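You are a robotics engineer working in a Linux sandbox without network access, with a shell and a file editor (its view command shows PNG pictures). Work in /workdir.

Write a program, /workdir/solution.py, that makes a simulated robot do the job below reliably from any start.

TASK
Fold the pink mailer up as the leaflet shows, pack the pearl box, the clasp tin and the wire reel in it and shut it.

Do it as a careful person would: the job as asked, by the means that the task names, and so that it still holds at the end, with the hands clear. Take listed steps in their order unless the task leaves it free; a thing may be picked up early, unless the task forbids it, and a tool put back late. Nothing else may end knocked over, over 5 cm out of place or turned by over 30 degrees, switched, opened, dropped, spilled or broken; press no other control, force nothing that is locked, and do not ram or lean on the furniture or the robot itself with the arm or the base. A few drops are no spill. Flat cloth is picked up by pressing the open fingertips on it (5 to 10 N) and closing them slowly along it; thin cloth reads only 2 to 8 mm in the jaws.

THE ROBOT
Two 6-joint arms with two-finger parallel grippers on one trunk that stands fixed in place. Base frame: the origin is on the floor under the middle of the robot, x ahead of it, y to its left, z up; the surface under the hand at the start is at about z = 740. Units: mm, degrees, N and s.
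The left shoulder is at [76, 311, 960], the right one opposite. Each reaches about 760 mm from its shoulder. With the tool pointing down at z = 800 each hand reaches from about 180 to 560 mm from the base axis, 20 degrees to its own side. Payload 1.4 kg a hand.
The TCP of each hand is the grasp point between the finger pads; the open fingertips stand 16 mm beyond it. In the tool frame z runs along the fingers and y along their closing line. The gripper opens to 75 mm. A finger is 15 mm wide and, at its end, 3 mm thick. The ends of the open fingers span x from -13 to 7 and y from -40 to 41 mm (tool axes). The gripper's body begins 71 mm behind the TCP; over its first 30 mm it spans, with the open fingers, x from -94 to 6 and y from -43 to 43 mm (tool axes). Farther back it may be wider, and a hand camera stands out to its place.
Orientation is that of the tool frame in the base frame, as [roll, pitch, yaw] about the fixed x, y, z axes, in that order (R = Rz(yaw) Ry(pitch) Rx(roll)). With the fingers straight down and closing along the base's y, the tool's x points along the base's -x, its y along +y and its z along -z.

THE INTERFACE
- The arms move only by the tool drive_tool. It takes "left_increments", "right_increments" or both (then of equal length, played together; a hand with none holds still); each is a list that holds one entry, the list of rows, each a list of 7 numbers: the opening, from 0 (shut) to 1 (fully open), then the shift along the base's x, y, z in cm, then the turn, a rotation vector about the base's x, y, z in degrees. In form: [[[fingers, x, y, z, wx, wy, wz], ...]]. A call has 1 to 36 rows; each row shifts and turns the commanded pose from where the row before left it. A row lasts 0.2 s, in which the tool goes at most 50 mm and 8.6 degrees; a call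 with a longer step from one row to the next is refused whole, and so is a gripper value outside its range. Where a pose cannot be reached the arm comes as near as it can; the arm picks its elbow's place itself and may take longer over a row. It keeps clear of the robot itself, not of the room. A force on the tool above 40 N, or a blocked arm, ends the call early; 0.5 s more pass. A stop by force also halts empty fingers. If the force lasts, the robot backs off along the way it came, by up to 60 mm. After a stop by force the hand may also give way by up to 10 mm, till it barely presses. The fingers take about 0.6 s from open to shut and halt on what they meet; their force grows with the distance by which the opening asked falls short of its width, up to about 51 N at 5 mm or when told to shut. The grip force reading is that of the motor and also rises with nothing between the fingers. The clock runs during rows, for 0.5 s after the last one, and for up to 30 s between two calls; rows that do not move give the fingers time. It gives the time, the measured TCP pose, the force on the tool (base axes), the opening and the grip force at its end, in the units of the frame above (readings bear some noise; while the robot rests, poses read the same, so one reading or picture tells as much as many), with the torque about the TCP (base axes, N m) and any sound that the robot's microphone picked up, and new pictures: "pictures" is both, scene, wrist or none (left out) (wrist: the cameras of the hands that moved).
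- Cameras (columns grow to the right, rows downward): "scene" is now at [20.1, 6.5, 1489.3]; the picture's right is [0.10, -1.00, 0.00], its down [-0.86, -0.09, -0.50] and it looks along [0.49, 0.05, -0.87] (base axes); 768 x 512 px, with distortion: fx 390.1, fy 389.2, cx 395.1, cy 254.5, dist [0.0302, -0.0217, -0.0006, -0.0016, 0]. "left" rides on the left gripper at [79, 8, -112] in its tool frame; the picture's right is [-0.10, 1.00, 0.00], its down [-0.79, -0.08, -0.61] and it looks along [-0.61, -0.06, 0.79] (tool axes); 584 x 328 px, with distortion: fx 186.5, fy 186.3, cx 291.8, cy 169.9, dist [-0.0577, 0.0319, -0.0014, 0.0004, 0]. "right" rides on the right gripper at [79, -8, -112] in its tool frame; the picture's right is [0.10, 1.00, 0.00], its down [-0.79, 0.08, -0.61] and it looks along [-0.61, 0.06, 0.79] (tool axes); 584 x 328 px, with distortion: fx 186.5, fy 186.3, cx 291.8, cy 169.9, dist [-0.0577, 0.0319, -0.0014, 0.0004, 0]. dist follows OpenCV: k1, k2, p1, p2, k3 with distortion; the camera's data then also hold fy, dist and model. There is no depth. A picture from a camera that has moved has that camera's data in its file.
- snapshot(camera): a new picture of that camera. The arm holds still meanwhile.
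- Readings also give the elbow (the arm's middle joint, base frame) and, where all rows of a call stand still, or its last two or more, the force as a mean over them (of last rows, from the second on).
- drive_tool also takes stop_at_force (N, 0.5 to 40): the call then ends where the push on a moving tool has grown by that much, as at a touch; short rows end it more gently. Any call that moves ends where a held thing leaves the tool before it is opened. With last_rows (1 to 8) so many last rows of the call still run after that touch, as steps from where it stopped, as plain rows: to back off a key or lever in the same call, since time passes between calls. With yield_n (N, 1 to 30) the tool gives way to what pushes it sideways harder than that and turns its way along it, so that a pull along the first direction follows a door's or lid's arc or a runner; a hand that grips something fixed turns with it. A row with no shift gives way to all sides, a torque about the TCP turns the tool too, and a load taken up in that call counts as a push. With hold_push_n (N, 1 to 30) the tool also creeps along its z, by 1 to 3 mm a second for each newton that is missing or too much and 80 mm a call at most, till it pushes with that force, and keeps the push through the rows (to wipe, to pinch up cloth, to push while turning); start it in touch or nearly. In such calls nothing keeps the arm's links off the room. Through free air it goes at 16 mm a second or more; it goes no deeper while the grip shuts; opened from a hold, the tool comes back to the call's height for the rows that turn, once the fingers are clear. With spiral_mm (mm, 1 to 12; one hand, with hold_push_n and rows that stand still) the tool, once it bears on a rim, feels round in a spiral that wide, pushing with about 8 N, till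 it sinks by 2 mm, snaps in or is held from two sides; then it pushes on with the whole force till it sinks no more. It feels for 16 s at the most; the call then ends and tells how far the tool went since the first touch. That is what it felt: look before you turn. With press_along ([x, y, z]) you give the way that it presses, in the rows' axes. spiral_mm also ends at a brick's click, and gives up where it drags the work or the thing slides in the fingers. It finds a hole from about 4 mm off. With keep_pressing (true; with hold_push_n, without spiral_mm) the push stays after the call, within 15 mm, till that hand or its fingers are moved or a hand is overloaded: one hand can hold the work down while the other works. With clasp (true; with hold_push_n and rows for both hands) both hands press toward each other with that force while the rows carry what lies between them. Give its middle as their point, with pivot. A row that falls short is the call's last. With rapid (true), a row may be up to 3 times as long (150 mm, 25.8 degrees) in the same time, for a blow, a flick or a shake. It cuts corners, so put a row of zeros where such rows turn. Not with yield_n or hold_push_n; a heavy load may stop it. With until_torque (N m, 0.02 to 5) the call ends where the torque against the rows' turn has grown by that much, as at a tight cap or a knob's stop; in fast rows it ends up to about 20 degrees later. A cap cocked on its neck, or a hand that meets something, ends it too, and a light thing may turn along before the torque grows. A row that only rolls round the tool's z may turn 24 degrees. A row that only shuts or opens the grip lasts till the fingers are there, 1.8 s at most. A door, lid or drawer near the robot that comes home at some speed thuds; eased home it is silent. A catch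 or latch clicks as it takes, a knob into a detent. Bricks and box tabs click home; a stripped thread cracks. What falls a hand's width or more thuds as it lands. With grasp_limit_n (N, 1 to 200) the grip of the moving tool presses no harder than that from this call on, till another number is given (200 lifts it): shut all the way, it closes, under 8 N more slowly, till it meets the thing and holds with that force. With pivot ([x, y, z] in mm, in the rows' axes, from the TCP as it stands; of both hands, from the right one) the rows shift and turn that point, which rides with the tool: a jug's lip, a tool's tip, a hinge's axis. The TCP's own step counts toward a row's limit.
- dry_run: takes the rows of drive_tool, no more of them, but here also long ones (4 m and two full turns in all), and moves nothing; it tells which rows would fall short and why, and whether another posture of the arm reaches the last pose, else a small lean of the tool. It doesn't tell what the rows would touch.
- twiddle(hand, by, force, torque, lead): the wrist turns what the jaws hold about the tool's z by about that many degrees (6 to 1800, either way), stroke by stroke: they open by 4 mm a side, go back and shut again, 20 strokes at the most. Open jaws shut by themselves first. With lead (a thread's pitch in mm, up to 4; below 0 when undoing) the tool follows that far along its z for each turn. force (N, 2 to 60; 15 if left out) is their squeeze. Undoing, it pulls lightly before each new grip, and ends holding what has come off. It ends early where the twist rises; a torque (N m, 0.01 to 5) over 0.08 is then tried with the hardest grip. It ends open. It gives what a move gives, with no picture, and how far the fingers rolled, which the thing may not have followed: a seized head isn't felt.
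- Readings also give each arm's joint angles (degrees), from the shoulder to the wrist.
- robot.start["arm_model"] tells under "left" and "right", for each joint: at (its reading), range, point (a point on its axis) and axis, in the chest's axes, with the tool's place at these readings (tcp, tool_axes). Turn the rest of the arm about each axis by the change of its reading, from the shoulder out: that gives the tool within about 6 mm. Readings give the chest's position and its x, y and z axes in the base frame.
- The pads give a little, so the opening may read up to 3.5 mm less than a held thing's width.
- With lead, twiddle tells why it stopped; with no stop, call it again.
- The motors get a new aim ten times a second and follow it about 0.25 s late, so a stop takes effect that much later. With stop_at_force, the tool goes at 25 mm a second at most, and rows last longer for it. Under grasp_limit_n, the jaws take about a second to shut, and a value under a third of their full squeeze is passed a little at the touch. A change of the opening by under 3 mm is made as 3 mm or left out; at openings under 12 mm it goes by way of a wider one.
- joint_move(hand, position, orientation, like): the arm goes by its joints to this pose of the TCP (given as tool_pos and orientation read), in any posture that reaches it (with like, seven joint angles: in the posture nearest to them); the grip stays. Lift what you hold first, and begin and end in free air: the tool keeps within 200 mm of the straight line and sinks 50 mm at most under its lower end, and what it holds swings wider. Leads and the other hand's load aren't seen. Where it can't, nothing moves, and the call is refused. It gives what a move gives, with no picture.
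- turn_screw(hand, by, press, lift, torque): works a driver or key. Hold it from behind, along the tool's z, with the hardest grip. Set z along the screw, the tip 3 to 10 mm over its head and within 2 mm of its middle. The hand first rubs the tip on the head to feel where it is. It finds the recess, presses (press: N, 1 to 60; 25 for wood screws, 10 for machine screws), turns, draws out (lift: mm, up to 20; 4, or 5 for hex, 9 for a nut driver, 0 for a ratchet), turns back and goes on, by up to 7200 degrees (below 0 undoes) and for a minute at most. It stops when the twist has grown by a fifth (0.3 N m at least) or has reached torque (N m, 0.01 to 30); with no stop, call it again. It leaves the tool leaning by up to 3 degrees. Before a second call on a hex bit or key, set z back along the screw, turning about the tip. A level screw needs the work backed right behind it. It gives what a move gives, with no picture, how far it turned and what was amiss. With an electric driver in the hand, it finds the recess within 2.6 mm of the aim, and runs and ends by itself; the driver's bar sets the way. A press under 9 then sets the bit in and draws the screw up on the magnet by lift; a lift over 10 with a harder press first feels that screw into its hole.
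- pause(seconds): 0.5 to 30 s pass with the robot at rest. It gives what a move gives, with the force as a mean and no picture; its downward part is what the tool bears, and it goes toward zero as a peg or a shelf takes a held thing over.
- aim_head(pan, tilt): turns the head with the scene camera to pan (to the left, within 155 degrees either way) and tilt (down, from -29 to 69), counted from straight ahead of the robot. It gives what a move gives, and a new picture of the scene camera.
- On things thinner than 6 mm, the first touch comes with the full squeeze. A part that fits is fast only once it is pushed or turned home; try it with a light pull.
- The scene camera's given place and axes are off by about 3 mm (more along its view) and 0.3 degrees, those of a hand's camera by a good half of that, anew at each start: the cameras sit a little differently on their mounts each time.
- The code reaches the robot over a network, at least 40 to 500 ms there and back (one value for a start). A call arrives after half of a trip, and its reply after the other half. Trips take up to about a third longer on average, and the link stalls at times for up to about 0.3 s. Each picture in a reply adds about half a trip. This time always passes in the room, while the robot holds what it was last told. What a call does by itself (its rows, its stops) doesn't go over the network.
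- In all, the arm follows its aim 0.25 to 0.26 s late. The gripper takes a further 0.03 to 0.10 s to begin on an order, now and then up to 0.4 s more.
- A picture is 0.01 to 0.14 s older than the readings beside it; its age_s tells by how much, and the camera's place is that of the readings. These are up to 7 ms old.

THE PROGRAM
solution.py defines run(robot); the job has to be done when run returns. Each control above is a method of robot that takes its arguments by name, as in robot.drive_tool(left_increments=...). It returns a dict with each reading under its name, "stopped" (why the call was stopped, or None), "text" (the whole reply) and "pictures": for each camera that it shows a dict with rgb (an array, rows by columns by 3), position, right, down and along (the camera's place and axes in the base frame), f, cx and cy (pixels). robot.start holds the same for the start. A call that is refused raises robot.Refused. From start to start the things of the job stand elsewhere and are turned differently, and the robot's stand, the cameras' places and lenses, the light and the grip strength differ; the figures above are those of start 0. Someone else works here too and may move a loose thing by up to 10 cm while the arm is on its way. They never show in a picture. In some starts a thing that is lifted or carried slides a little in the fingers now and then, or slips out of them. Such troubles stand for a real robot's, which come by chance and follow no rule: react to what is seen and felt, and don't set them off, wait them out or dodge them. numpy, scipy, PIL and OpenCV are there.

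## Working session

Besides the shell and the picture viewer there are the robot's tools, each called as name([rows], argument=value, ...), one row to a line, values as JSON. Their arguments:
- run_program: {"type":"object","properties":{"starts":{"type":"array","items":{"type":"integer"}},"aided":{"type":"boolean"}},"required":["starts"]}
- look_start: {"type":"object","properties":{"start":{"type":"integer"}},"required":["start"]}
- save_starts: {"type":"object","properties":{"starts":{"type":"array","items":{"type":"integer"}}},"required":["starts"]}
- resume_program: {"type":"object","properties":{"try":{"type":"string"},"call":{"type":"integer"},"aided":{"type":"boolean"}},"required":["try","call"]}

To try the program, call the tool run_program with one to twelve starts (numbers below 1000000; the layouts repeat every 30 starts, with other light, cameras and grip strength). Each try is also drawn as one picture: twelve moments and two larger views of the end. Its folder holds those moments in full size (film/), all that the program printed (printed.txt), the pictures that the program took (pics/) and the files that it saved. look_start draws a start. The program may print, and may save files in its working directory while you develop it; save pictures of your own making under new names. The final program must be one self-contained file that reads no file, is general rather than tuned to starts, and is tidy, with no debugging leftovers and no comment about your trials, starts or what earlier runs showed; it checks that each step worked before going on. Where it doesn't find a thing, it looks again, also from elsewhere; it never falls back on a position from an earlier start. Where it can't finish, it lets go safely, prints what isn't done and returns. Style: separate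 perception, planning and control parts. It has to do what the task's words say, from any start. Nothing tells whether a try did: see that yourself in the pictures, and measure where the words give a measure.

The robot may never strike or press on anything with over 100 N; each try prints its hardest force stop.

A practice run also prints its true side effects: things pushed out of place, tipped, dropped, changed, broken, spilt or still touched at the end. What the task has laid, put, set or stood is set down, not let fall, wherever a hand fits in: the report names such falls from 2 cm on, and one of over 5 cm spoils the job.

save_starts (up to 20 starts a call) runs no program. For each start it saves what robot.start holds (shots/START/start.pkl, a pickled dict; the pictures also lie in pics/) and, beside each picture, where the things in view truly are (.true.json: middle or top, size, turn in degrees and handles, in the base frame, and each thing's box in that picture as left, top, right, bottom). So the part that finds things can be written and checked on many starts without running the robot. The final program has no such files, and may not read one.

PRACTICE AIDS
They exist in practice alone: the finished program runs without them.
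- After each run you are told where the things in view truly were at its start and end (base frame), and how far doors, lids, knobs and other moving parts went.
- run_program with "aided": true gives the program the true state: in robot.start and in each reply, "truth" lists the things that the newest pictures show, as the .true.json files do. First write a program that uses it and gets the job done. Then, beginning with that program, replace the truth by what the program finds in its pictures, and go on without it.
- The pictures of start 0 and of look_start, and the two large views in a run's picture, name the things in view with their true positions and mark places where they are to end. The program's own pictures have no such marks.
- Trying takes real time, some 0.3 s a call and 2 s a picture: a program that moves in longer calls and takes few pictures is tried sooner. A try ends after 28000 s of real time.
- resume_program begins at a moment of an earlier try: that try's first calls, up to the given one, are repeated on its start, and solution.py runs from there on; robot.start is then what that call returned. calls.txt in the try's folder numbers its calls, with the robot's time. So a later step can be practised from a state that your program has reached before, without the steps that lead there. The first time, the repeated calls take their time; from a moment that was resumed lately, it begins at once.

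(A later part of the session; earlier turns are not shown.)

View /workdir/pics/leaf.png

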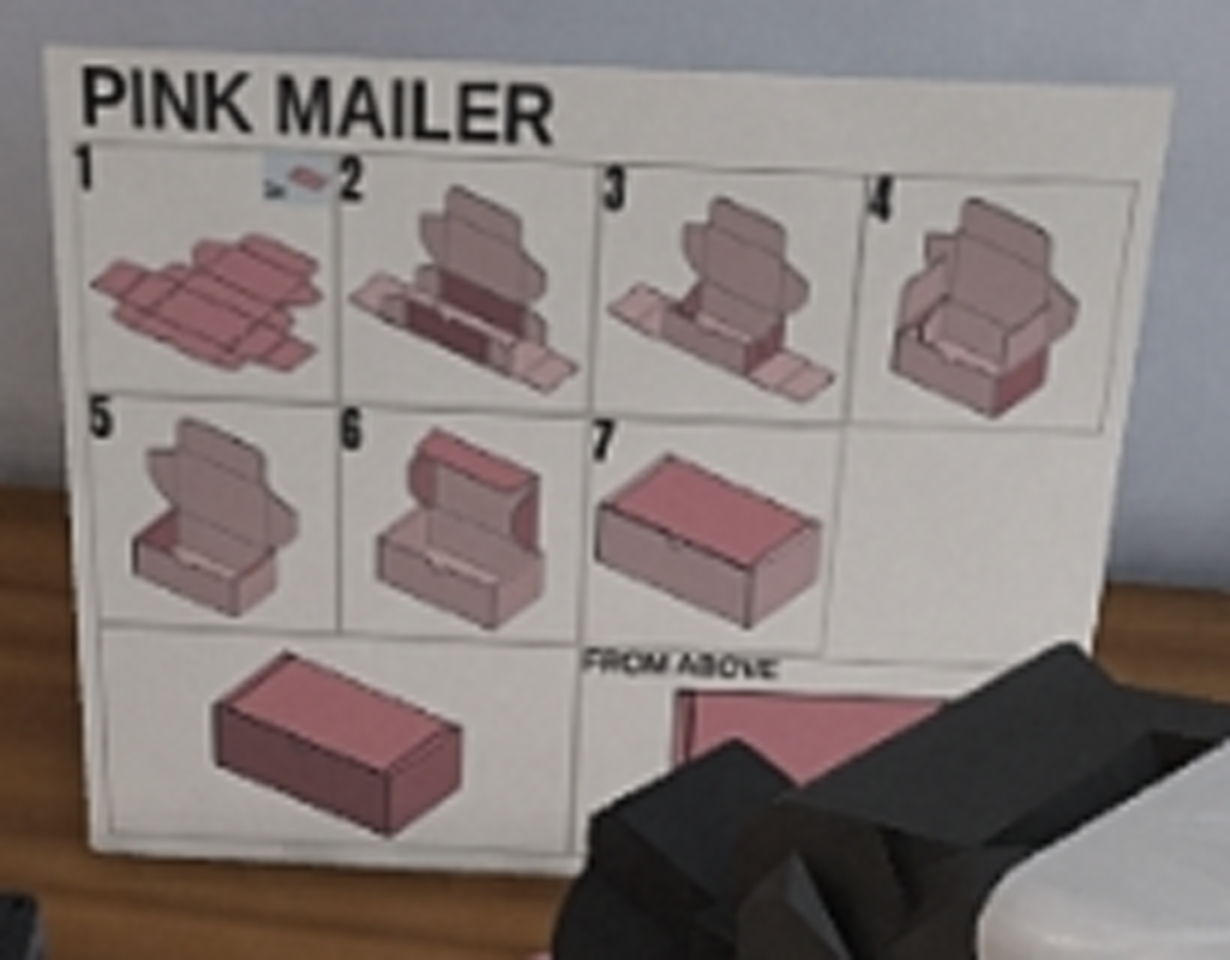

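```bash
cd /workdir; sed -n 1,30p dev/steps.py; grep -n "^def \|^[A-Z_]*=" dev/steps.py | awk -F'[:(=]' '{printf "%s:%s  ", $1, $2}'; echo; sed -n 560,967p dev/steps.py
```

```text
STARTS= {8: [394.0, -21.0], 27: [449.0, -20.0], 15: [456.0, -76.0]}
def slant(h,azimuth,elevation,roll=0):
    s=SIGN[h]; z=vec(-s*sin(azimuth)*cos(elevation),cos(azimuth)*cos(elevation),-sin(elevation))
    side=vec(-s*cos(azimuth),-sin(azimuth),0); below=vec(s*sin(azimuth)*sin(elevation),-cos(azimuth)*sin(elevation),-cos(elevation))
    return tool_axes(z,below*cos(roll)+side*sin(roll))
def pressing(R,press,most=0.2):
    z=R[:,2]; hor=vec(z[0],z[1],0)/max(-z[2],0.1); n=np.linalg.norm(hor)
    return press*(hor*min(1,most/max(n,1e-6))-EZ)
def G(p,R,gap=0,force=(0,0,0),contact=(0,0,0)): return Goal(Pose(vec(*p),R),gap,vec(*force),vec(*contact))
def pinch_lift(x,h,edge,out,length,R0,upto=42,press=17,grip=8,off=0,tilt=3,wait=3,trace=False):
    gap=min(75,length+off+8); mid=edge-out*(length+off-gap/2); axis=np.cross(out,EZ)
    P=Pose(mid,R0).turned(axis*-tilt,mid)
    s=np.sign(P.R[:,1]@-out); B=vec(0,s*gap/2,0)
    x.travel(**{h:Goal(P.shifted(EZ*60),gap)})
    x.move(**{h:Goal(P.shifted(EZ*7),gap)}); x.m.settle(h)
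    x.move(**{h:[Goal(P,gap,contact=B),Goal(P,gap,pressing(P.R,press,0.15),B*0.6)]},speed=60,keep_trim=True)
    x.m.set_gap({h:0},limit=grip)
    g=x.m[h].gap; P=Pose(x.tip(h).p,P.R); B=vec(0,s*(g/2+2),0); piv=P.apply(B)
    def at(a,f): Q=P.turned(axis*a,piv); return Goal(Q,0,pressing(Q.R,f,0.15),B)
    if trace:
        x.see(h); x.show('shut',h)
        for a in np.linspace(0,upto,6)[1:]: x.move(**{h:at(a,press)},keep_trim=True,speed=70,pictures='wrist'); x.show(f'{a:.0f}',h)
        x.spy.pause(seconds=wait)
    else: x.move(**{h:[at(a,press) for a in np.linspace(0,upto,6)[1:]]},keep_trim=True,speed=70,rest=wait*5)
    print('pinch',g,x.m[h].gap,x.m[h].force)
    gap=min(75,x.m[h].gap+12); a=upto*0.7; Q=P.turned(axis*a,piv)
    x.move(**{h:[at(a,4),Goal(Q.shifted(EZ*2),gap),Goal(Q.shifted(EZ*5),gap),Goal(Q.shifted(-Q.R[:,2]*30+EZ*10),gap),Goal(Pose(mid+EZ*75,R0),gap)]},keep_trim=True,speed=80)
def hold(x,h,at,R,press=16,gap=0,up=90):
    P=Pose(vec(*at,3),R)
    x.travel(**{h:Goal(P.shifted(-R[:,2]*up+EZ*30),gap)}); x.move(**{h:[Goal(P.shifted(-R[:,2]*up*0.3+EZ*6),gap),Goal(P.shifted(EZ*6),gap)]}); x.m.settle(h,tolerance=2)
1:STARTS  2:def slant  6:def pressing  9:def G  10:def pinch_lift  28:def hold  32:def unhold  34:def behind  39:def edge_goal  44:def ratchet  64:def pinch2  85:def front_goal  94:def front_wall  106:def back_goal  114:def back_wall1  128:def back_wall2  140:def pinch3  165:def bp  167:def drag  182:GRIPS  183:def yaw_of  184:def station  185:def between  188:def upright  190:def ease  193:def plan_shove  211:def shove  222:def back_wall1  236:def back_goal  242:def back_wall2  254:def hold_path  258:def unhold_path  260:def back_wall  278:def front_goal  287:def front_wall  299:LIFT  300:def back_wall1  314:def back_wall2  327:def ear_goal  332:EAR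  333:def ear_step  335:def holder  337:def press_on  341:def let_go  344:def push  347:def wall_moment  348:def front_goal  352:def front_wall  364:def ears  377:def front_goal  385:def front_goal  393:def front_wall  404:def push  410:def ear_step  415:EAR  416:def ears  429:def hem_angles  430:def hem_goal  435:HEM  437:def side  447:HEM  449:def nudge_goal  453:def nudge  460:def side  471:def nudge_goal  475:def nudge  482:HEM  484:def side  492:def wing_point  495:def flatten  499:def side  514:TRAY  515:def lid_angles  516:def wing_goal  520:def seat  526:def wings  537:def backstop  539:def tuck_goal  545:TUCK  546:def backstop  548:def tuck  558:def backstop  560:def tuck  571:def tuck_grip  575:def stop_goal  577:def lid_goal  580:def tuck  591:def curl_goal  596:def curl  608:def wall_grip  610:def take_wall  613:def leave_wall  615:def bend_goal  620:def top_holder  622:def tuck_goal  628:TUCK  629:def bend  635:def tuck  642:def bend  649:def tuck_goal  655:TUCK  656:def wing_push  661:def lid_push  665:def tuck_force  666:def tuck_push  670:SHUT  671:def uncurl  675:def crease_wings  683:def push_wings  693:def shut  702:def front_grip  704:def take_front  707:def leave_front  709:def fold_wing_goal  717:def heading_axes  719:def item_pose  720:def pick  726:def pull  731:SPOT  732:def place  738:def gate  739:def curl  748:def fold_wing  757:SPOT  758:def place  765:def curl  773:def backstop  774:def tuck_in_goal  780:TUCK  781:def tuck_in  789:def backstop  790:def take_front  795:def grasps  804:def pick  810:def put  815:def curl  824:def tuck_in_goal  830:TUCK  832:def land  835:def pick  841:def put  845:def place  852:def fold_wing  862:def crease_wings  870:def paddle_goal  878:def paddles  890:def corner_goal  897:def corner  904:def paddle_goal  911:def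 corner_goal  918:def paddle_goal  925:def corner  932:def paddle_goal  939:def paddles  951:def fork_goal  957:def forks  
def tuck(x,trace=True,r=42,X0=-10):
    g=backstop(); tg=lambda a,t,**k: tuck_goal(a,t,r,X0,S=(102,35,0),**k)
    x.move(**{h:Goal(x.goal(h).pose.shifted(vec(SIGN[h]*130,0,30))) for h in SIDES})
    s=tg(12,0,load=0)
    x.travel(left=Goal(g.pose.shifted(vec(-170,25,90))),right=Goal(s.pose.shifted(vec(170,10,10)))); x.see(); x.show('gate')
    x.move(left=[Goal(g.pose.shifted(vec(0,15,10))),Goal(g.pose.shifted(EZ*5))],right=s); x.m.settle(LEFT,RIGHT,tolerance=2)
    x.move(left=[Goal(g.pose.shifted(-EZ*2)),g],speed=80,keep_trim=True)
    x.see(); x.show('ready',LEFT,RIGHT)
    for a,t in TUCK[1:]:
        x.move(right=tg(a,t),speed=40); x.see(); x.show(f'{a} {t}',RIGHT)
    x.m.settle(RIGHT); x.see(); x.show('settled',LEFT,RIGHT)
def tuck_grip(lid,t,phi=60,X0=62,r=36,gap=0,back=0,flip=1,F=(0,0,0)):
    P=Mailer(None).folded(lid_angles(lid,88,t)).placements()['tuck']
    T=P@Pose(vec(X0,229+r,0),tool_axes(-vec(sin(phi),cos(phi),0),flip*vec(-cos(phi),sin(phi),0)))
    return Goal(T.shifted(-T.R[:,2]*back),gap,vec(*F))
def stop_goal(X0=0,az=98,el=30,roll=80,F=0,z=52,off=0):
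    return Goal(Pose(vec(X0,64+off,z),slant(LEFT,az,el,roll)),0,-EY*F)
def lid_goal(lid,a=26,X0=-15,O=(98,42,20),N=0,steep=25,lift=4.5):
    P=Mailer(None).folded(lid_angles(lid)).placements()['lid']; n,u=P.R[:,2],P.R[:,1]
    return Goal(Pose(P.apply(vec(X0,119.5+a,-lift)),slant(LEFT,*O)),0,N*(n-u*np.tan(np.radians(steep))))
def tuck(x,trace=True,r=45,XR=-15,XL=-28,path=None):
    lg=lambda a,N,**k: lid_goal(a,26,XL,(105,28,20),N,**k); tg=lambda a,t,**k: tuck_goal(a,t,r,XR,S=(100,35,0),**k)
    x.travel(**{h:G((SIGN[h]*210,-20,150),slant(h,45,40,0)) for h in SIDES})
    s=lg(24,0,lift=16); x.travel(left=Goal(s.pose.shifted(vec(-120,0,25))))
    x.move(left=s); x.m.settle(LEFT); x.see(); x.show('ready',LEFT)
    for a,N in ((24,1),(32,2),(42,3.5),(52,5)):
        x.move(left=lg(a,N),speed=30,keep_trim=True); x.see(); x.show(f'lid {a}',LEFT)
    a0=x.spy.ang['lid']; s=tg(a0-10,0,load=0)
    x.travel(right=Goal(s.pose.shifted(vec(130,0,30)))); x.move(right=s); x.m.settle(RIGHT,tolerance=2)
    for a,t in path or [(58,8),(63,22),(64,40),(61,60),(56,80),(53,100),(53,114),(61,116)]:
        x.move(right=tg(a,t),left=lg(a,3.5),speed=40,keep_trim=True); x.see(); x.show(f'{a} {t}',LEFT,RIGHT)
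def curl_goal(lid,t,phi=70,X0=62,r=38,gap=0,back=0,load=0):
    P=Mailer(None).folded(lid_angles(lid,0,t)).placements(); L=P['lid']
    T=P['tuck']@Pose(vec(X0,229+r,0),tool_axes(-vec(sin(phi),cos(phi),0),vec(-cos(phi),sin(phi),0)))
    M=4.3*(t-0.6*max(0,t-12))-4.5*(lid+0.6*max(0,-lid-12))
    return Goal(T.shifted(-T.R[:,2]*back),gap,-load*L.R[:,2]*M/109.5,T.inverse().apply(L.apply(vec(10,229,0))))
def curl(x,lid0=0,top=138,lean=-33,trace=True,rest=8):
    h=RIGHT
    x.travel(right=G((230,-20,170),slant(h,60,35,0)))
    x.travel(right=curl_goal(lid0,0,gap=36,back=55)); x.move(right=curl_goal(lid0,0,gap=36)); x.m.settle(h)
    x.m.set_gap({h:0},limit=200); x.see(); x.show('grip',h)
    for seq in ((0.15,0.3),(0.45,0.6),(0.75,0.9,1)):
        push(x,[curl_goal(lean*s,top*s,load=1) for s in seq],speed=70)
        if trace: x.see(); x.show(f'{seq[-1]}',h)
    x.m.settle(h,tolerance=2); x.spy.pause(seconds=3); x.see(); x.show('held',h,LEFT); print(x.m[h].q)
    push(x,[curl_goal(lean*s,top*s) for s in (0.8,0.62)],speed=80); x.see(); x.show('back',h)
    push(x,[curl_goal(lean*s+4*(1-s),max(rest,top*s)) for s in (0.4,0.2,0)],speed=80); x.see(); x.show('straight',h)
    x.move(right=[curl_goal(4,rest,gap=30),curl_goal(4,rest,gap=30,back=55)],speed=50); x.see(); x.show('off',h)
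def wall_grip(h,Y=-15,z=42,el=55,gap=0,back=0,press=0):
    R=slant(h,0,el,0); return Goal(Pose(vec(SIGN[h]*94.5,Y,z)-R[:,2]*back,R),gap,-EZ*press)
def take_wall(x,h,press=5):
    x.travel(**{h:wall_grip(h,gap=36,back=65)}); x.move(**{h:wall_grip(h,gap=36)}); x.m.settle(h)
    x.m.set_gap({h:0},limit=20); g=wall_grip(h,press=press); x.move(**{h:g},keep_trim=True); x.held=(h,g,[]); x.show('wall',h)
def leave_wall(x,h):
    x.move(**{h:[wall_grip(h),wall_grip(h,gap=36)]},rest=2); x.move(**{h:wall_grip(h,gap=36,back=70)})
def bend_goal(lid,t,phi=60,X0=62,r=38,gap=0,back=0,load=0,flip=1):
    P=Mailer(None).folded(lid_angles(lid,85,t)).placements(); L=P['lid']
    T=P['tuck']@Pose(vec(X0,229+r,0),tool_axes(-vec(sin(phi),cos(phi),0),flip*vec(-cos(phi),sin(phi),0)))
    M=4.3*(t-0.5*max(0,t-20))+35*(t>0)-4.5*(lid-24)
    return Goal(T.shifted(-T.R[:,2]*back),gap,-load*L.R[:,2]*M/109.5,T.inverse().apply(L.apply(vec(10,229,0))))
def top_holder(h,Y=-5,O=(60,60,0),press=14):
    R=slant(h,*O); return Goal(Pose(vec(SIGN[h]*95,Y,66),R),0,pressing(R,press,0.1))
def tuck_goal(lid,t,r=39,X0=0,load=1,S=(40,70,0),E=(20,35,0),lift=5,rest=36,mu=0.6):
    P=Mailer(None).folded(lid_angles(lid,85,t)).placements()['tuck']; n,u=P.R[:,2],P.R[:,1]
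    R=slant(RIGHT,*(vec(*S)+(vec(*E)-S)*np.clip((lid+t-66)/100,0,1)))
    N=(35+4.3*(t-max(rest,0.5*t-4)))/r; Ml=4.5*(lid-max(16,0.5*lid-6))+70
    T=np.clip((Ml-N*(r+109.5*cos(t)))/(109.5*max(sin(t),0.2)),-mu*N,mu*N)
    return Goal(Pose(P.apply(vec(X0,229+r,-lift)),R),0,load*(N*n+T*u))
TUCK=[(24,42),(36,54),(44,72),(48,92),(50,111),(59,112),(67,109)]
def bend(x,top=72,L1=16,X0=40):
    h=RIGHT; L0=x.spy.ang['lid']; bg=lambda L,t,**k: bend_goal(L,t,10,X0,30,flip=-1,**k)
    x.travel(right=bg(L0,0,gap=40,back=50)); x.move(right=bg(L0,0,gap=40)); x.m.settle(h,tolerance=2)
    x.m.set_gap({h:0},limit=200); x.see(); x.show('grip',h)
    push(x,[bg(L0+(L1-L0)*min(1,2*s),top*s,load=1) for s in (0.25,0.5,0.75,1)],speed=70); x.spy.pause(seconds=3); x.see(); x.show('bent',h)
    push(x,[bg(26,45),bg(26,42,gap=30),bg(26,42,gap=30,back=45)],speed=70); x.see(); x.show('off',h)
def tuck(x):
    h=RIGHT; tg=lambda L,t,**k: tuck_goal(L,t,S=(22,72,0),E=(10,36,-80),**k); a=x.spy.ang
    s=tg(a['lid'],a['tuck'],load=0,lift=25)
    x.move(right=Goal(x.goal(h).pose.shifted(EZ*60))); x.travel(right=s); x.m.settle(h,tolerance=2); x.move(right=tg(a['lid'],a['tuck'],load=0),speed=40,keep_trim=True); x.see(); x.show('ready',h)
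    for L,t in TUCK[1:]:
        push(x,[tg(L,t)],speed=40,keep_trim=True); x.see(); x.show(f'{L} {t}',h)
    x.m.settle(h); x.see(); x.show('settled',LEFT,RIGHT)
def bend(x,top=58,L1=31,X0=40,low=66):
    h=RIGHT; L0=x.spy.ang['lid']; bg=lambda L,t,**k: bend_goal(L,t,10,X0,30,flip=-1,**k)
    x.travel(right=bg(L0+3,0,gap=40,back=50)); x.move(right=bg(L0+3,0,gap=40)); x.m.settle(h,tolerance=2)
    x.m.set_gap({h:0},limit=200); x.see(); x.show('grip',h)
    push(x,[bg(L,0,load=1.5) for L in np.linspace(L0,low,4)[1:]],speed=70); x.spy.pause(seconds=2); x.see(); x.show('low',h)
    push(x,[bg(low+(L1-low)*s,top*s,load=1) for s in (0.25,0.5,0.75,1)],speed=70); x.spy.pause(seconds=3); x.see(); x.show('bent',h)
    push(x,[bg(36,36),bg(36,33,gap=30),bg(36,33,gap=30,back=45)],speed=70); x.see(); x.show('off',h)
def tuck_goal(lid,t,r=39,X0=0,load=1,S=(40,70,0),E=(20,35,0),lift=5,rest=25,mu=0.7):
    P=Mailer(None).folded(lid_angles(lid,85,t)).placements()['tuck']; n,u=P.R[:,2],P.R[:,1]
    R=slant(RIGHT,*(vec(*S)+(vec(*E)-S)*np.clip((lid+t-66)/100,0,1)))
    N=(35+4.3*(t-max(rest,0.5*t-4)))/r; Ml=4.5*(lid-26)+120
    T=np.clip((Ml-N*(r+109.5*cos(t)))/(109.5*max(sin(t),0.2)),-mu*N,mu*N)
    return Goal(Pose(P.apply(vec(X0,229+r,-lift)),R),0,load*(N*n+T*u))
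TUCK=[(34,33),(46,48),(50,70),(50,92),(51,110),(59,111),(67,109)]
def wing_push(h,b,lid,O=(80,38,0),d=35,a=70,load=1,lift=4.5,drag=0):
    s=SIGN[h]; P=Mailer(None).folded(lid_angles(lid,b,76)).placements(); W=P[h+' lid wing']
    p=W.apply(vec(s*(87+d),119.5+a,-lift)); N=(20+2.65*(b-max(32,0.5*b)))/d*(b>40)
    arm=(p-P['lid'].apply(vec(0,119.5,0)))*vec(0,1,1)
    return Goal(Pose(p,slant(h,*O)),0,load*(N*W.R[:,2]+drag/2*np.cross(EX,arm)/(arm@arm)))
def lid_push(L,t,a=55,X0=-35,O=(80,50,0),lift=4.5,load=1,r=43):
    P=Mailer(None).folded(lid_angles(L,88,t)).placements()['lid']
    Ml=4.5*(L-max(22,0.5*L-6))+120-tuck_force(t,r)*(r+109.5*cos(t))
    return Goal(Pose(P.apply(vec(X0,119.5+a,-lift)),slant(LEFT,*O)),0,load*P.R[:,2]*max(Ml,40)/a)
def tuck_force(t,r): return max(0,35+4.3*(t-68))/r
def tuck_push(L,t,r=43,X0=15,S=(40,60,0),E=(20,35,-60),lift=5,load=1):
    P=Mailer(None).folded(lid_angles(L,88,t)).placements()['tuck']
    R=slant(RIGHT,*(vec(*S)+(vec(*E)-S)*np.clip((L+t-105)/65,0,1)))
    return Goal(Pose(P.apply(vec(X0,229+r,-lift)),R),0,load*tuck_force(t,r)*P.R[:,2])
SHUT=[(32,76),(41,88),(49,102),(54,112),(62,112),(68,110)]
def uncurl(x,lean=-33,top=138):
    h=RIGHT
    push(x,[curl_goal(lean*0.8,top*0.8),curl_goal(-14,84),curl_goal(5,74),curl_goal(24,68)],speed=80); x.spy.pause(seconds=1.5); x.see(); x.show('fwd',h)
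    x.move(right=[curl_goal(6,74),curl_goal(6,74,gap=30),curl_goal(6,74,gap=30,back=55)],speed=60); x.see(); x.show('off',h)
def crease_wings(x,top=70):
    def both(b,lid,**k): return {h:wing_goal(h,b,lid,52,33,74,**k) for h in SIDES}
    def path(L): return {h:[p[h] for p in L] for h in SIDES}
    L=x.spy.ang['lid']+x.spy.ang['back wall']-88
    x.travel(**both(0,L,gap=36,back=50)); x.move(**both(0,L,gap=36)); x.m.settle(*SIDES)
    x.m.set_gap({h:0 for h in SIDES},limit=200); x.see(); x.show('grip',*SIDES)
    x.move(**path([both(b,2,down=1) for b in np.linspace(0,top,5)[1:]]),speed=70); x.m.settle(*SIDES,tolerance=1.5); x.spy.pause(seconds=3); x.see(); x.show('in',*SIDES)
    x.move(**path([both(42,2),both(42,2,gap=24),both(42,2,gap=24,back=50)]),speed=70); x.see(); x.show('out',*SIDES)
def push_wings(x,low=56,O=(85,32,100)):
    def both(b,lid,**k): return {h:wing_push(h,b,lid,O,**k) for h in SIDES}
    def path(L): return {h:[p[h] for p in L] for h in SIDES}
    a=x.spy.ang; L=a['lid']+a['back wall']-88; s={h:wing_push(h,a[h+' lid wing'],L,O,load=0,lift=18) for h in SIDES}
    x.travel(**{h:Goal(s[h].pose.shifted(vec(SIGN[h]*45,-15,10))) for h in SIDES}); x.move(**s); x.m.settle(*SIDES,tolerance=2); x.see(); x.show('ready',*SIDES)
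    x.move(**path([both(b,2) for b in (42,60,78,96)]),speed=50); x.m.settle(*SIDES,tolerance=1.5); x.see(); x.show('in',*SIDES)
    for seq in ((12,24),(35,45,low)):
        x.move(**path([both(96,L,drag=35+4.5*(L-max(0,0.5*L-6))) for L in seq]),speed=50); x.see(); x.show(f'lid {seq[-1]}',*SIDES)
    x.spy.pause(seconds=3)
< truncated lines 164-259 >
...ight=g,left=backstop(F=max(0,g.force[1]-0.8)),speed=40,keep_trim=True); x.see(); x.show(f'{L} {t}',*SIDES)
    x.m.settle(RIGHT); x.see(); x.show('settled',*SIDES)
def backstop(X0=-28,off=0,F=0): return Goal(Pose(vec(X0,63+off,50),slant(LEFT,95,28,92)),0,-EY*F)
def take_front(x,h,press=9,to=None):
    x.travel(**{h:front_grip(h,gap=36,back=70)}); x.move(**{h:front_grip(h,gap=36)}); x.m.settle(h)
    x.m.set_gap({h:0},limit=200)
    if to is not None: x.M=to; x.move(**{h:front_grip(h)},speed=60); x.m.settle(h)
    g=front_grip(h,press=press); x.move(**{h:g},keep_trim=True); x.held=(h,g,[]); x.see(); x.show('front',h)
def grasps(model,h,c,yaw=None,el=None):
    hd=np.degrees(np.arctan2(*(c-model.foot[:2])[::-1])); out=[]
    turns=[(hd+d,abs(d)*0.05) for d in (0,-30,30,-60,60,-90,90)] if yaw is None else [(yaw+k+d,abs(d)*0.9) for k in (0,180) for d in (0,-12,12,-24,24)]
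    for a,cost in turns:
        for e in ([el] if el else (90,82,74,66,57,50,45)):
            for lean in ([0] if el else (0,-6,6,-12,12)):
                R=turn(vec(cos(a),sin(a),0)*lean)@heading_axes(a,e); P=item_pose(c,R,740+abs(lean)*0.45); E=min(ease(model,P)+8,ease(model,P.shifted(EZ*60))+8)
                if E>0: out.append((cost+abs(lean)*2+abs(e-70)*0.1+2*max(0,15-E),a-hd,e,lean,E,P))
    return sorted(out,key=lambda o:o[0])
def pick(x,h,name,el=None):
    it=x.spy.items[name]; c=vec(*it['centre'][:2]); o=grasps(x.m[h].model,h,c,it['yaw'] if name=='pearl box' else None,el)[0]; P=o[-1]; print(name,np.round(o[:-1]))
    x.m.travel({h:Goal(P.shifted(EZ*60),68)}); x.m.move({h:[Goal(P.shifted(EZ*22),68)]}); x.m.settle(h); x.m.move({h:[Goal(P.shifted(EZ*1),68)]},speed=35,keep_trim=True); x.m.set_gap({h:0},limit=25); print('gap',x.m[h].gap,x.m[h].force)
    x.m.move({h:[Goal(P.shifted(EZ*60))]}); print('up',x.m[h].gap,x.m[h].force)
    if x.m[h].gap<35: raise Failure('missed')
    return o
def put(x,h,o,to):
    model=x.m[h].model; hd=np.degrees(np.arctan2(*(vec(*to)-model.foot[:2])[::-1])); R=turn(vec(cos(hd),sin(hd),0)*o[3]*0)@heading_axes(hd,o[2]); P=item_pose(to,R,740)
    x.m.travel({h:Goal(P.shifted(EZ*60))}); x.m.move({h:[Goal(P.shifted(EZ*14))]}); x.m.settle(h); x.m.move({h:[Goal(P.shifted(EZ),0,-EZ*0.5)]},speed=25,keep_trim=True)
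    x.m.set_gap({h:68}); x.m.move({h:[Goal(P.shifted(EZ*70),68)]}); x.m.travel({h:Goal(Pose(vec(270,-SIGN[h]*400,930),tool_axes(-EZ,-EX)),68)}); x.see()

def curl(x,top=116,lean=-25,phi=68):
    h=RIGHT; lid0=x.spy.ang['lid']+x.spy.ang['back wall']-88; cg=lambda L,t,**k: curl_goal(L,t,phi,**k)
    if x.m[h].gap>4 or x.tip(h).p[0]>100:
        x.travel(right=gate(h)); x.travel(right=cg(lid0,0,gap=36,back=80)); x.move(right=cg(lid0,0,gap=36)); x.m.settle(h)
        x.m.set_gap({h:0},limit=200); x.see(); x.show('grip',h)
    push(x,[cg(lean*s,top*s,load=1) for s in np.linspace(0,1,8)[1:]],speed=70)
    x.m.settle(h,tolerance=2); x.spy.pause(seconds=3); x.see(); x.show('held',h,LEFT)
    push(x,[cg(lean*0.8,top*0.8),cg(-10,72),cg(5,65),cg(16,62)],speed=80); x.spy.pause(seconds=1.5); x.see(); x.show('fwd',h)
    x.move(right=[cg(3,66),cg(3,66,gap=30),cg(3,66,gap=30,back=85)],speed=60); x.see(); x.show('off',h)
def tuck_in_goal(L,t,r=36,X0=-28,S=(55,66,-20),E=(38,36,-55),lift=5,load=1):
    P=Mailer(None).folded(lid_angles(L,88,t)).placements()['tuck']; n,u=P.R[:,2],P.R[:,1]
    R=slant(RIGHT,*(vec(*S)+(vec(*E)-S)*np.clip((L+t-76)/100,0,1)))
    N=(35+4.3*(t-60))/r; Ml=40+2.4*max(L,0)+1.5*max(0,L-25)
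    T=np.clip((Ml-N*(r+109.5*cos(t)))/(109.5*sin(t)),-0.6*N,0.6*N)
    return Goal(Pose(P.apply(vec(X0,229+r,-lift)),R),0,load*(N*n+T*u))
TUCK=[(12,72),(25,80),(38,94),(48,109),(56,114),(63,113),(69,108)]

def land(x,h,g,speed=30):
    a=x.m[h]; a.trim=a.trim+a.model.joints(a.goal.pose)-a.model.joints(a.tip); old=a.model.joints(a.goal.pose)-a.model.joints(a.tip)
    a.goal=replace(a.goal,pose=a.tip); a.trim=a.aim-a.aim_for(a.goal); x.m.move({h:[g]},speed=speed,keep_trim=True)
def pick(x,h,name,el=None):
    it=x.spy.items[name]; c=vec(*it['centre'][:2]); o=grasps(x.m[h].model,h,c,it['yaw'] if name=='pearl box' else None,el)[0]; P=o[-1]; print(name,np.round(o[:-1]))
    x.m.travel({h:Goal(P.shifted(EZ*70),68)}); x.m.move({h:[Goal(P.shifted(EZ*22),68)]}); land(x,h,Goal(P,68)); print('miss',x.m[h].tip.p-P.p); x.m.set_gap({h:0},limit=30)
    x.m.move({h:[Goal(P.shifted(EZ*60))]}); print('up',x.m[h].gap,x.m[h].force)
    if x.m[h].gap<35: raise Failure('missed')
    return o
def put(x,h,o,to):
    model=x.m[h].model; hd=np.degrees(np.arctan2(*(vec(*to)-model.foot[:2])[::-1])); R=turn(vec(cos(hd),sin(hd),0)*o[3]*0)@heading_axes(hd,o[2]); P=item_pose(to,R,740+abs(o[3])*0.45)
    x.m.travel({h:Goal(P.shifted(EZ*60))}); x.m.move({h:[Goal(P.shifted(EZ*16))]}); land(x,h,Goal(P.shifted(EZ)))
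    x.m.set_gap({h:68}); x.m.move({h:[Goal(P.shifted(EZ*70),68)]}); x.m.travel({h:Goal(Pose(vec(270,-SIGN[h]*400,930),tool_axes(-EZ,-EX)),68)}); x.see()
def place(x,h,name):
    X0,Y0,az,el,lean=SPOT[name]; P=item_pose((X0,Y0),turn(EX*lean)@slant(h,az,el,0),3+lean*0.4); w=x.m[h].gap+9
    way=[vec(SIGN[h]*110,-50,130),vec(0,-25,95),vec(0,-6,55)]
    x.travel(**{h:Goal(P.shifted(way[0]))}); x.move(**{h:[Goal(P.shifted(v)) for v in way[1:]]+[Goal(P.shifted(EZ*18))]},speed=90)
    land(x,h,x.W(h,Goal(P.shifted(EZ)))); x.show('placed',h); x.m.set_gap({h:w})
    x.move(**{h:[Goal(P.shifted(v),w) for v in way[::-1]]}); x.see()
    it=x.spy.items[name]; print(name,x.M.inverse().apply(vec(*it['centre'])),it['yaw'],it['tilt'])
def fold_wing(x,h,top=138,trace=True):
    L=x.spy.ang['lid']+x.spy.ang['back wall']-88; fg=lambda b,**k: fold_wing_goal(h,b,L,d=36,a=60,az=84,el=np.interp(b,(85,120),(28,17)),**k); s=fg(-22,load=0)
    x.travel(**{h:Goal(s.pose.shifted(vec(SIGN[h]*50,0,15)),s.gap)}); x.move(**{h:s}); x.m.settle(h,tolerance=2)
    for seq in ((0,20,45,70,90),(105,118,130,top)):
        push(x,[fg(b) for b in seq],speed=50)
        if trace: x.see(); x.show(f'{seq[-1]}',h)
    x.spy.pause(seconds=3)
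    g=fg(70,load=0,lift=6)
    push(x,[fg(b,load=0) for b in (120,105,90)]+[g,Goal(g.pose.shifted(vec(SIGN[h]*60,0,10)),g.gap)],speed=60); x.see(); x.show('off',h)

def crease_wings(x,top=66):
    def both(b,lid,**k): return {h:wing_goal(h,b,lid,45,33,70,**k) for h in SIDES}
    def path(L): return {h:[p[h] for p in L] for h in SIDES}
    L=x.spy.ang['lid']+x.spy.ang['back wall']-88
    x.travel(**both(0,L,gap=36,back=70)); x.move(**both(0,L,gap=36)); x.m.settle(*SIDES)
    x.m.set_gap({h:0 for h in SIDES},limit=200); x.see(); x.show('grip',*SIDES)
    x.move(**path([both(b,2,down=1) for b in np.linspace(0,top,5)[1:]]),speed=70); x.m.settle(*SIDES,tolerance=1.5); x.spy.pause(seconds=3); x.see(); x.show('in',*SIDES)
    x.move(**path([both(40,2),both(40,2,gap=24),both(40,2,gap=24,back=60)]),speed=70); x.see(); x.show('out',*SIDES)
def paddle_goal(h,b,L,el=58,tau=8,off=0,load=1,rest=35):
    s=SIGN[h]; P=Mailer(None).folded(lid_angles(L,b)).placements(); c=P[h+' lid wing'].apply(vec(s*138,207,-1.5))
    R=turn(EZ*s*tau*cos(el))@turn(EY*s*tau*sin(el))@slant(h,0,el,0)
    depth=np.interp(L,(0,50),(30,16)); contact=vec(np.interp(L,(0,50),(-12,-3)),np.sign(R[0,1])*-s*(3+0.17*depth+off),-depth)
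    N=(20+2.65*(b-max(rest,0.5*b)))/(51*sin(b))*(b>rest)
    arm=(c-P['lid'].apply(vec(0,119.5,0)))*vec(0,1,1); M=(35+2.4*L+1.5*max(0,L-25))*(L>3)
    F=-EX*s*N+M/2*np.cross(EX,arm)/(arm@arm)-EZ*0.15*N
    return Goal(Pose(c-R@contact,R),0,load*F,contact)
def paddles(x,low=48,top=96):
    def both(b,L,**k): return {h:paddle_goal(h,b,L,**k) for h in SIDES}
    def path(L): return {h:[p[h] for p in L] for h in SIDES}
    a=x.spy.ang; L=a['lid']+a['back wall']-88; b0=min(a[h+' lid wing'] for h in SIDES)
    x.move(**{h:Goal(x.goal(h).pose.shifted(vec(SIGN[h]*25,0,0))) for h in SIDES})
    x.travel(**both(b0,L,off=35,load=0)); x.move(**both(b0,L,off=10,load=0)); x.m.settle(*SIDES,tolerance=1.5); x.see(); x.show('ready',*SIDES)
    for seq in ((b0,55,68),(82,top)):
        x.move(**path([both(b,L) for b in seq]),speed=40); x.see(); x.show(f'b {seq[-1]}',*SIDES)
    for seq in ((12,24),(35,low)):
        x.move(**path([both(top,L) for L in seq]),speed=40); x.see(); x.show(f'lid {seq[-1]}',*SIDES)
    x.spy.pause(seconds=3)
    x.move(**path([both(92,36,load=0.5),both(88,32,load=0,off=4),both(88,32,load=0,off=45)]),speed=50); x.see(); x.show('off',*SIDES)
def corner_goal(L,t,r=40,c=42,X0=10,tilt=None,wide=None,down=0,lift=0,h=RIGHT):
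    P=Mailer(None).folded(lid_angles(L,88,t)).placements()
    front=P['tuck'].apply(vec(X0,229+r,-1.5)); rear=P['lid'].apply(vec(X0,229-c,-1.5)); d=rear-front
    gap=wide or np.linalg.norm(d); th=np.degrees(np.arctan2(d[2],d[1])) if tilt is None else tilt
    y=vec(0,cos(th),sin(th)); R=tool_axes(vec(0,sin(th),-cos(th)),EX*SIGN[h])
    p=front+y*gap/2 if (tilt is None or th>np.degrees(np.arctan2(d[2],d[1]))) else rear-y*gap/2
    return Goal(Pose(p+EZ*lift,R),gap,-EZ*down)
def corner(x):
    h=RIGHT; a=x.spy.ang; L,t=a['lid']+a['back wall']-88,a['tuck']
    x.travel(**{k:gate(k) for k in SIDES}); 
    s=lambda lift: corner_goal(L,t,tilt=-8,wide=70,lift=lift)
    x.travel(right=Goal(s(45).pose.shifted(vec(60,0,0)),70)); x.move(right=[s(30),s(8)]); x.m.settle(h); x.see(); x.show('ready',h)
    for g,tag in [(corner_goal(L+5,t+5,tilt=-6,wide=70,down=2),'a'),(corner_goal(43,72,tilt=-3,wide=68,down=3),'b'),(corner_goal(53,78,down=3.5),'53 78'),(corner_goal(54,92,down=4),'54 92'),(corner_goal(54,106,down=4),'54 106'),(corner_goal(54,118,down=4),'54 118'),(corner_goal(64,118,down=5),'64 118')]:
        x.move(right=g,speed=30,keep_trim=True,grasp_limit_n=200); x.see(); x.show(tag,h)
def paddle_goal(h,b,L,el=58,tau=13,off=0,load=1,rest=35):
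    s=SIGN[h]; P=Mailer(None).folded(lid_angles(L,b)).placements()['lid']
    n=np.interp(b,(0,40,70,90),(-5,28,41,38)); d=np.interp(b,(70,85),(51,38)); c=P.apply(vec(s*(87+d*cos(b)+4.5+off),119.5+66,n))
    R=turn(EZ*s*tau*cos(el))@turn(EY*s*tau*sin(el))@slant(h,0,el,0)
    N=(20+2.65*(b-max(rest,0.5*b)))/(d*sin(b))*(b>rest)
    arm=(c-P.apply(vec(0,119.5,0)))*vec(0,1,1); M=(35+2.4*L+1.5*max(0,L-25))*(L>3)
    return G(c,R,0,load*(-EX*s*N+M/2*np.cross(EX,arm)/(arm@arm)-EZ*0.15*N))
def corner_goal(L,t,r=40,c=42,X0=10,tilt=None,wide=None,down=0,lift=0,h=RIGHT,lean=28):
    P=Mailer(None).folded(lid_angles(L,88,t)).placements()
    front=P['tuck'].apply(vec(X0,229+r,-1.5)); rear=P['lid'].apply(vec(X0,229-c,-1.5)); d=rear-front
    gap=wide or np.linalg.norm(d); th=np.degrees(np.arctan2(d[2],d[1])) if tilt is None else tilt
    y=vec(0,cos(th),sin(th)); R=turn(EX*th)@slant(h,90,90-lean,0)
    p=front+y*gap/2 if (tilt is None or th>np.degrees(np.arctan2(d[2],d[1]))) else rear-y*gap/2
    return Goal(Pose(p+EZ*lift-R[:,2]*2,R),gap,-EZ*down)
def paddle_goal(h,b,L,el=58,tau=21,off=0,load=1,rest=35):
    s=SIGN[h]; P=Mailer(None).folded(lid_angles(L,b)).placements()['lid']
    n=np.interp(b,(0,40,70,90),(-5,26,38,39)); d=np.interp(b,(60,75),(51,41)); c=P.apply(vec(s*(87+d*cos(b)+4+off),119.5+68,n))
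    R=turn(EZ*s*tau*cos(el))@turn(EY*s*tau*sin(el))@slant(h,0,el,0)
    N=0.75*(20+2.65*(b-max(rest,0.5*b)))/(d*sin(b))*(b>rest)
    arm=(c-P.apply(vec(0,119.5,0)))*vec(0,1,1); M=(35+2.4*L+1.5*max(0,L-25))*(L>3)
    return G(c,R,0,load*(-EX*s*N+M/2*np.cross(EX,arm)/(arm@arm)-EZ*0.15*N))
def corner(x):
    h=RIGHT; a=x.spy.ang; L,t=a['lid']+a['back wall']-88,a['tuck']
    x.travel(**{k:gate(k) for k in SIDES}); 
    s=lambda lift: corner_goal(L,t,tilt=-8,wide=70,lift=lift)
    x.travel(right=Goal(s(30).pose.shifted(vec(90,-10,0)),70)); x.move(right=[s(28),s(8)]); x.m.settle(h); x.see(); x.show('ready',h)
    for g,tag in [(corner_goal(L+5,t+5,tilt=-6,wide=70,down=2),'a'),(corner_goal(43,72,tilt=-3,wide=68,down=3),'b'),(corner_goal(53,78,down=3.5),'53 78'),(corner_goal(54,92,down=4),'54 92'),(corner_goal(54,106,down=4),'54 106'),(corner_goal(54,118,down=4),'54 118'),(corner_goal(64,118,down=5),'64 118')]:
        x.move(right=g,speed=30,keep_trim=True,grasp_limit_n=200); x.see(); x.show(tag,h)
def paddle_goal(h,b,L,el=58,tau=21,off=0,load=1,rest=35,point=0):
    s=SIGN[h]; P=Mailer(None).folded(lid_angles(L,b)).placements()['lid']
    n=np.interp(b,(0,40,70,90),(-5,26,36,34)); d=np.interp(b,(60,75,90),(51,39,35)); c=P.apply(vec(s*(87+d*cos(b)+4+off),119.5+70,n))
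    R=turn(EZ*s*tau*cos(el))@turn(EY*s*tau*sin(el))@slant(h,0,el,0); R=Pose(c,R).towards(Pose(c,slant(h,72,30,0)),point).R
    N=0.75*(20+2.65*(b-max(rest,0.5*b)))/(d*sin(b))*(b>rest)
    arm=(c-P.apply(vec(0,119.5,0)))*vec(0,1,1); M=(80+3*L)*(L>3)
    return G(c,R,0,load*(-EX*s*N+M/2*np.cross(EX,arm)/(arm@arm)-EZ*0.15*N))
def paddles(x,low=48,top=96):
    def both(b,L,**k): return {h:paddle_goal(h,b,L,**k) for h in SIDES}
    def path(L): return {h:[p[h] for p in L] for h in SIDES}
    a=x.spy.ang; L=a['lid']+a['back wall']-88; b0=min(a[h+' lid wing'] for h in SIDES)
    x.move(**{h:Goal(x.goal(h).pose.shifted(vec(SIGN[h]*25,0,0))) for h in SIDES})
    x.travel(**both(b0,L,off=35,load=0)); x.move(**both(b0,L,off=10,load=0)); x.m.settle(*SIDES,tolerance=1.5); x.see(); x.show('ready',*SIDES)
    x.move(**path([both(b,L) for b in (b0,55,68,82,top)]),speed=40); x.see(); x.show(f'b {top}',*SIDES)
    x.move(**path([both(top,L,point=p) for p in (0.5,1)]),speed=70); x.m.settle(*SIDES,tolerance=2); x.see(); x.show('point',*SIDES)
    for seq in ((12,24),(35,low)):
        x.move(**path([both(top,L,point=1) for L in seq]),speed=40); x.see(); x.show(f'lid {seq[-1]}',*SIDES)
    x.spy.pause(seconds=3)
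    x.move(**path([both(92,36,load=0.5,point=1),both(88,32,load=0,off=4,point=1),both(88,32,load=0,off=45,point=1)]),speed=50); x.see(); x.show('off',*SIDES)
def fork_goal(h,b,L,d=36,a=70,O=(78,27,0),off=0,load=1,rest=33,gap=44):
    s=SIGN[h]; P=Mailer(None).folded(lid_angles(L,b)).placements(); W=P[h+' lid wing']
    c=W.apply(vec(s*(87+d),119.5+a,-2.5))+EX*s*off; R=slant(h,*O); y=np.sign(R[1,1]); contact=vec(-3,y*gap/2,0)
    N=0.8*(20+2.65*(b-max(rest,0.5*b)))/(d*sin(b))*(b>rest)
    arm=(c-P['lid'].apply(vec(0,119.5,0)))*vec(0,1,1); M=(80+3*L)*(L>3)
    return Goal(Pose(c-R@contact,R),gap,load*(-EX*s*N+M/2*np.cross(EX,arm)/(arm@arm)-EZ*0.1*N),contact)
def forks(x,low=48,top=92):
    def both(b,L,**k): return {h:fork_goal(h,b,L,**k) for h in SIDES}
    def path(L): return {h:[p[h] for p in L] for h in SIDES}
    a=x.spy.ang; L=a['lid']+a['back wall']-88; b0=min(a[h+' lid wing'] for h in SIDES)
    x.travel(**both(b0,L,off=40,load=0)); x.move(**both(b0,L,off=9,load=0)); x.m.settle(*SIDES,tolerance=1.5); x.see(); x.show('ready',*SIDES)
    for seq in ((b0,50,62),(77,top)):
        x.move(**path([both(b,L) for b in seq]),speed=40); x.see(); x.show(f'b {seq[-1]}',*SIDES)
    for seq in ((12,24),(35,low)):
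        x.move(**path([both(top,L) for L in seq]),speed=40); x.see(); x.show(f'lid {seq[-1]}',*SIDES)
    x.spy.pause(seconds=3)
    x.move(**path([both(92,36,load=0.5),both(88,32,load=0,off=4),both(88,32,load=0,off=45)]),speed=50); x.see(); x.show('off',*SIDES)
```

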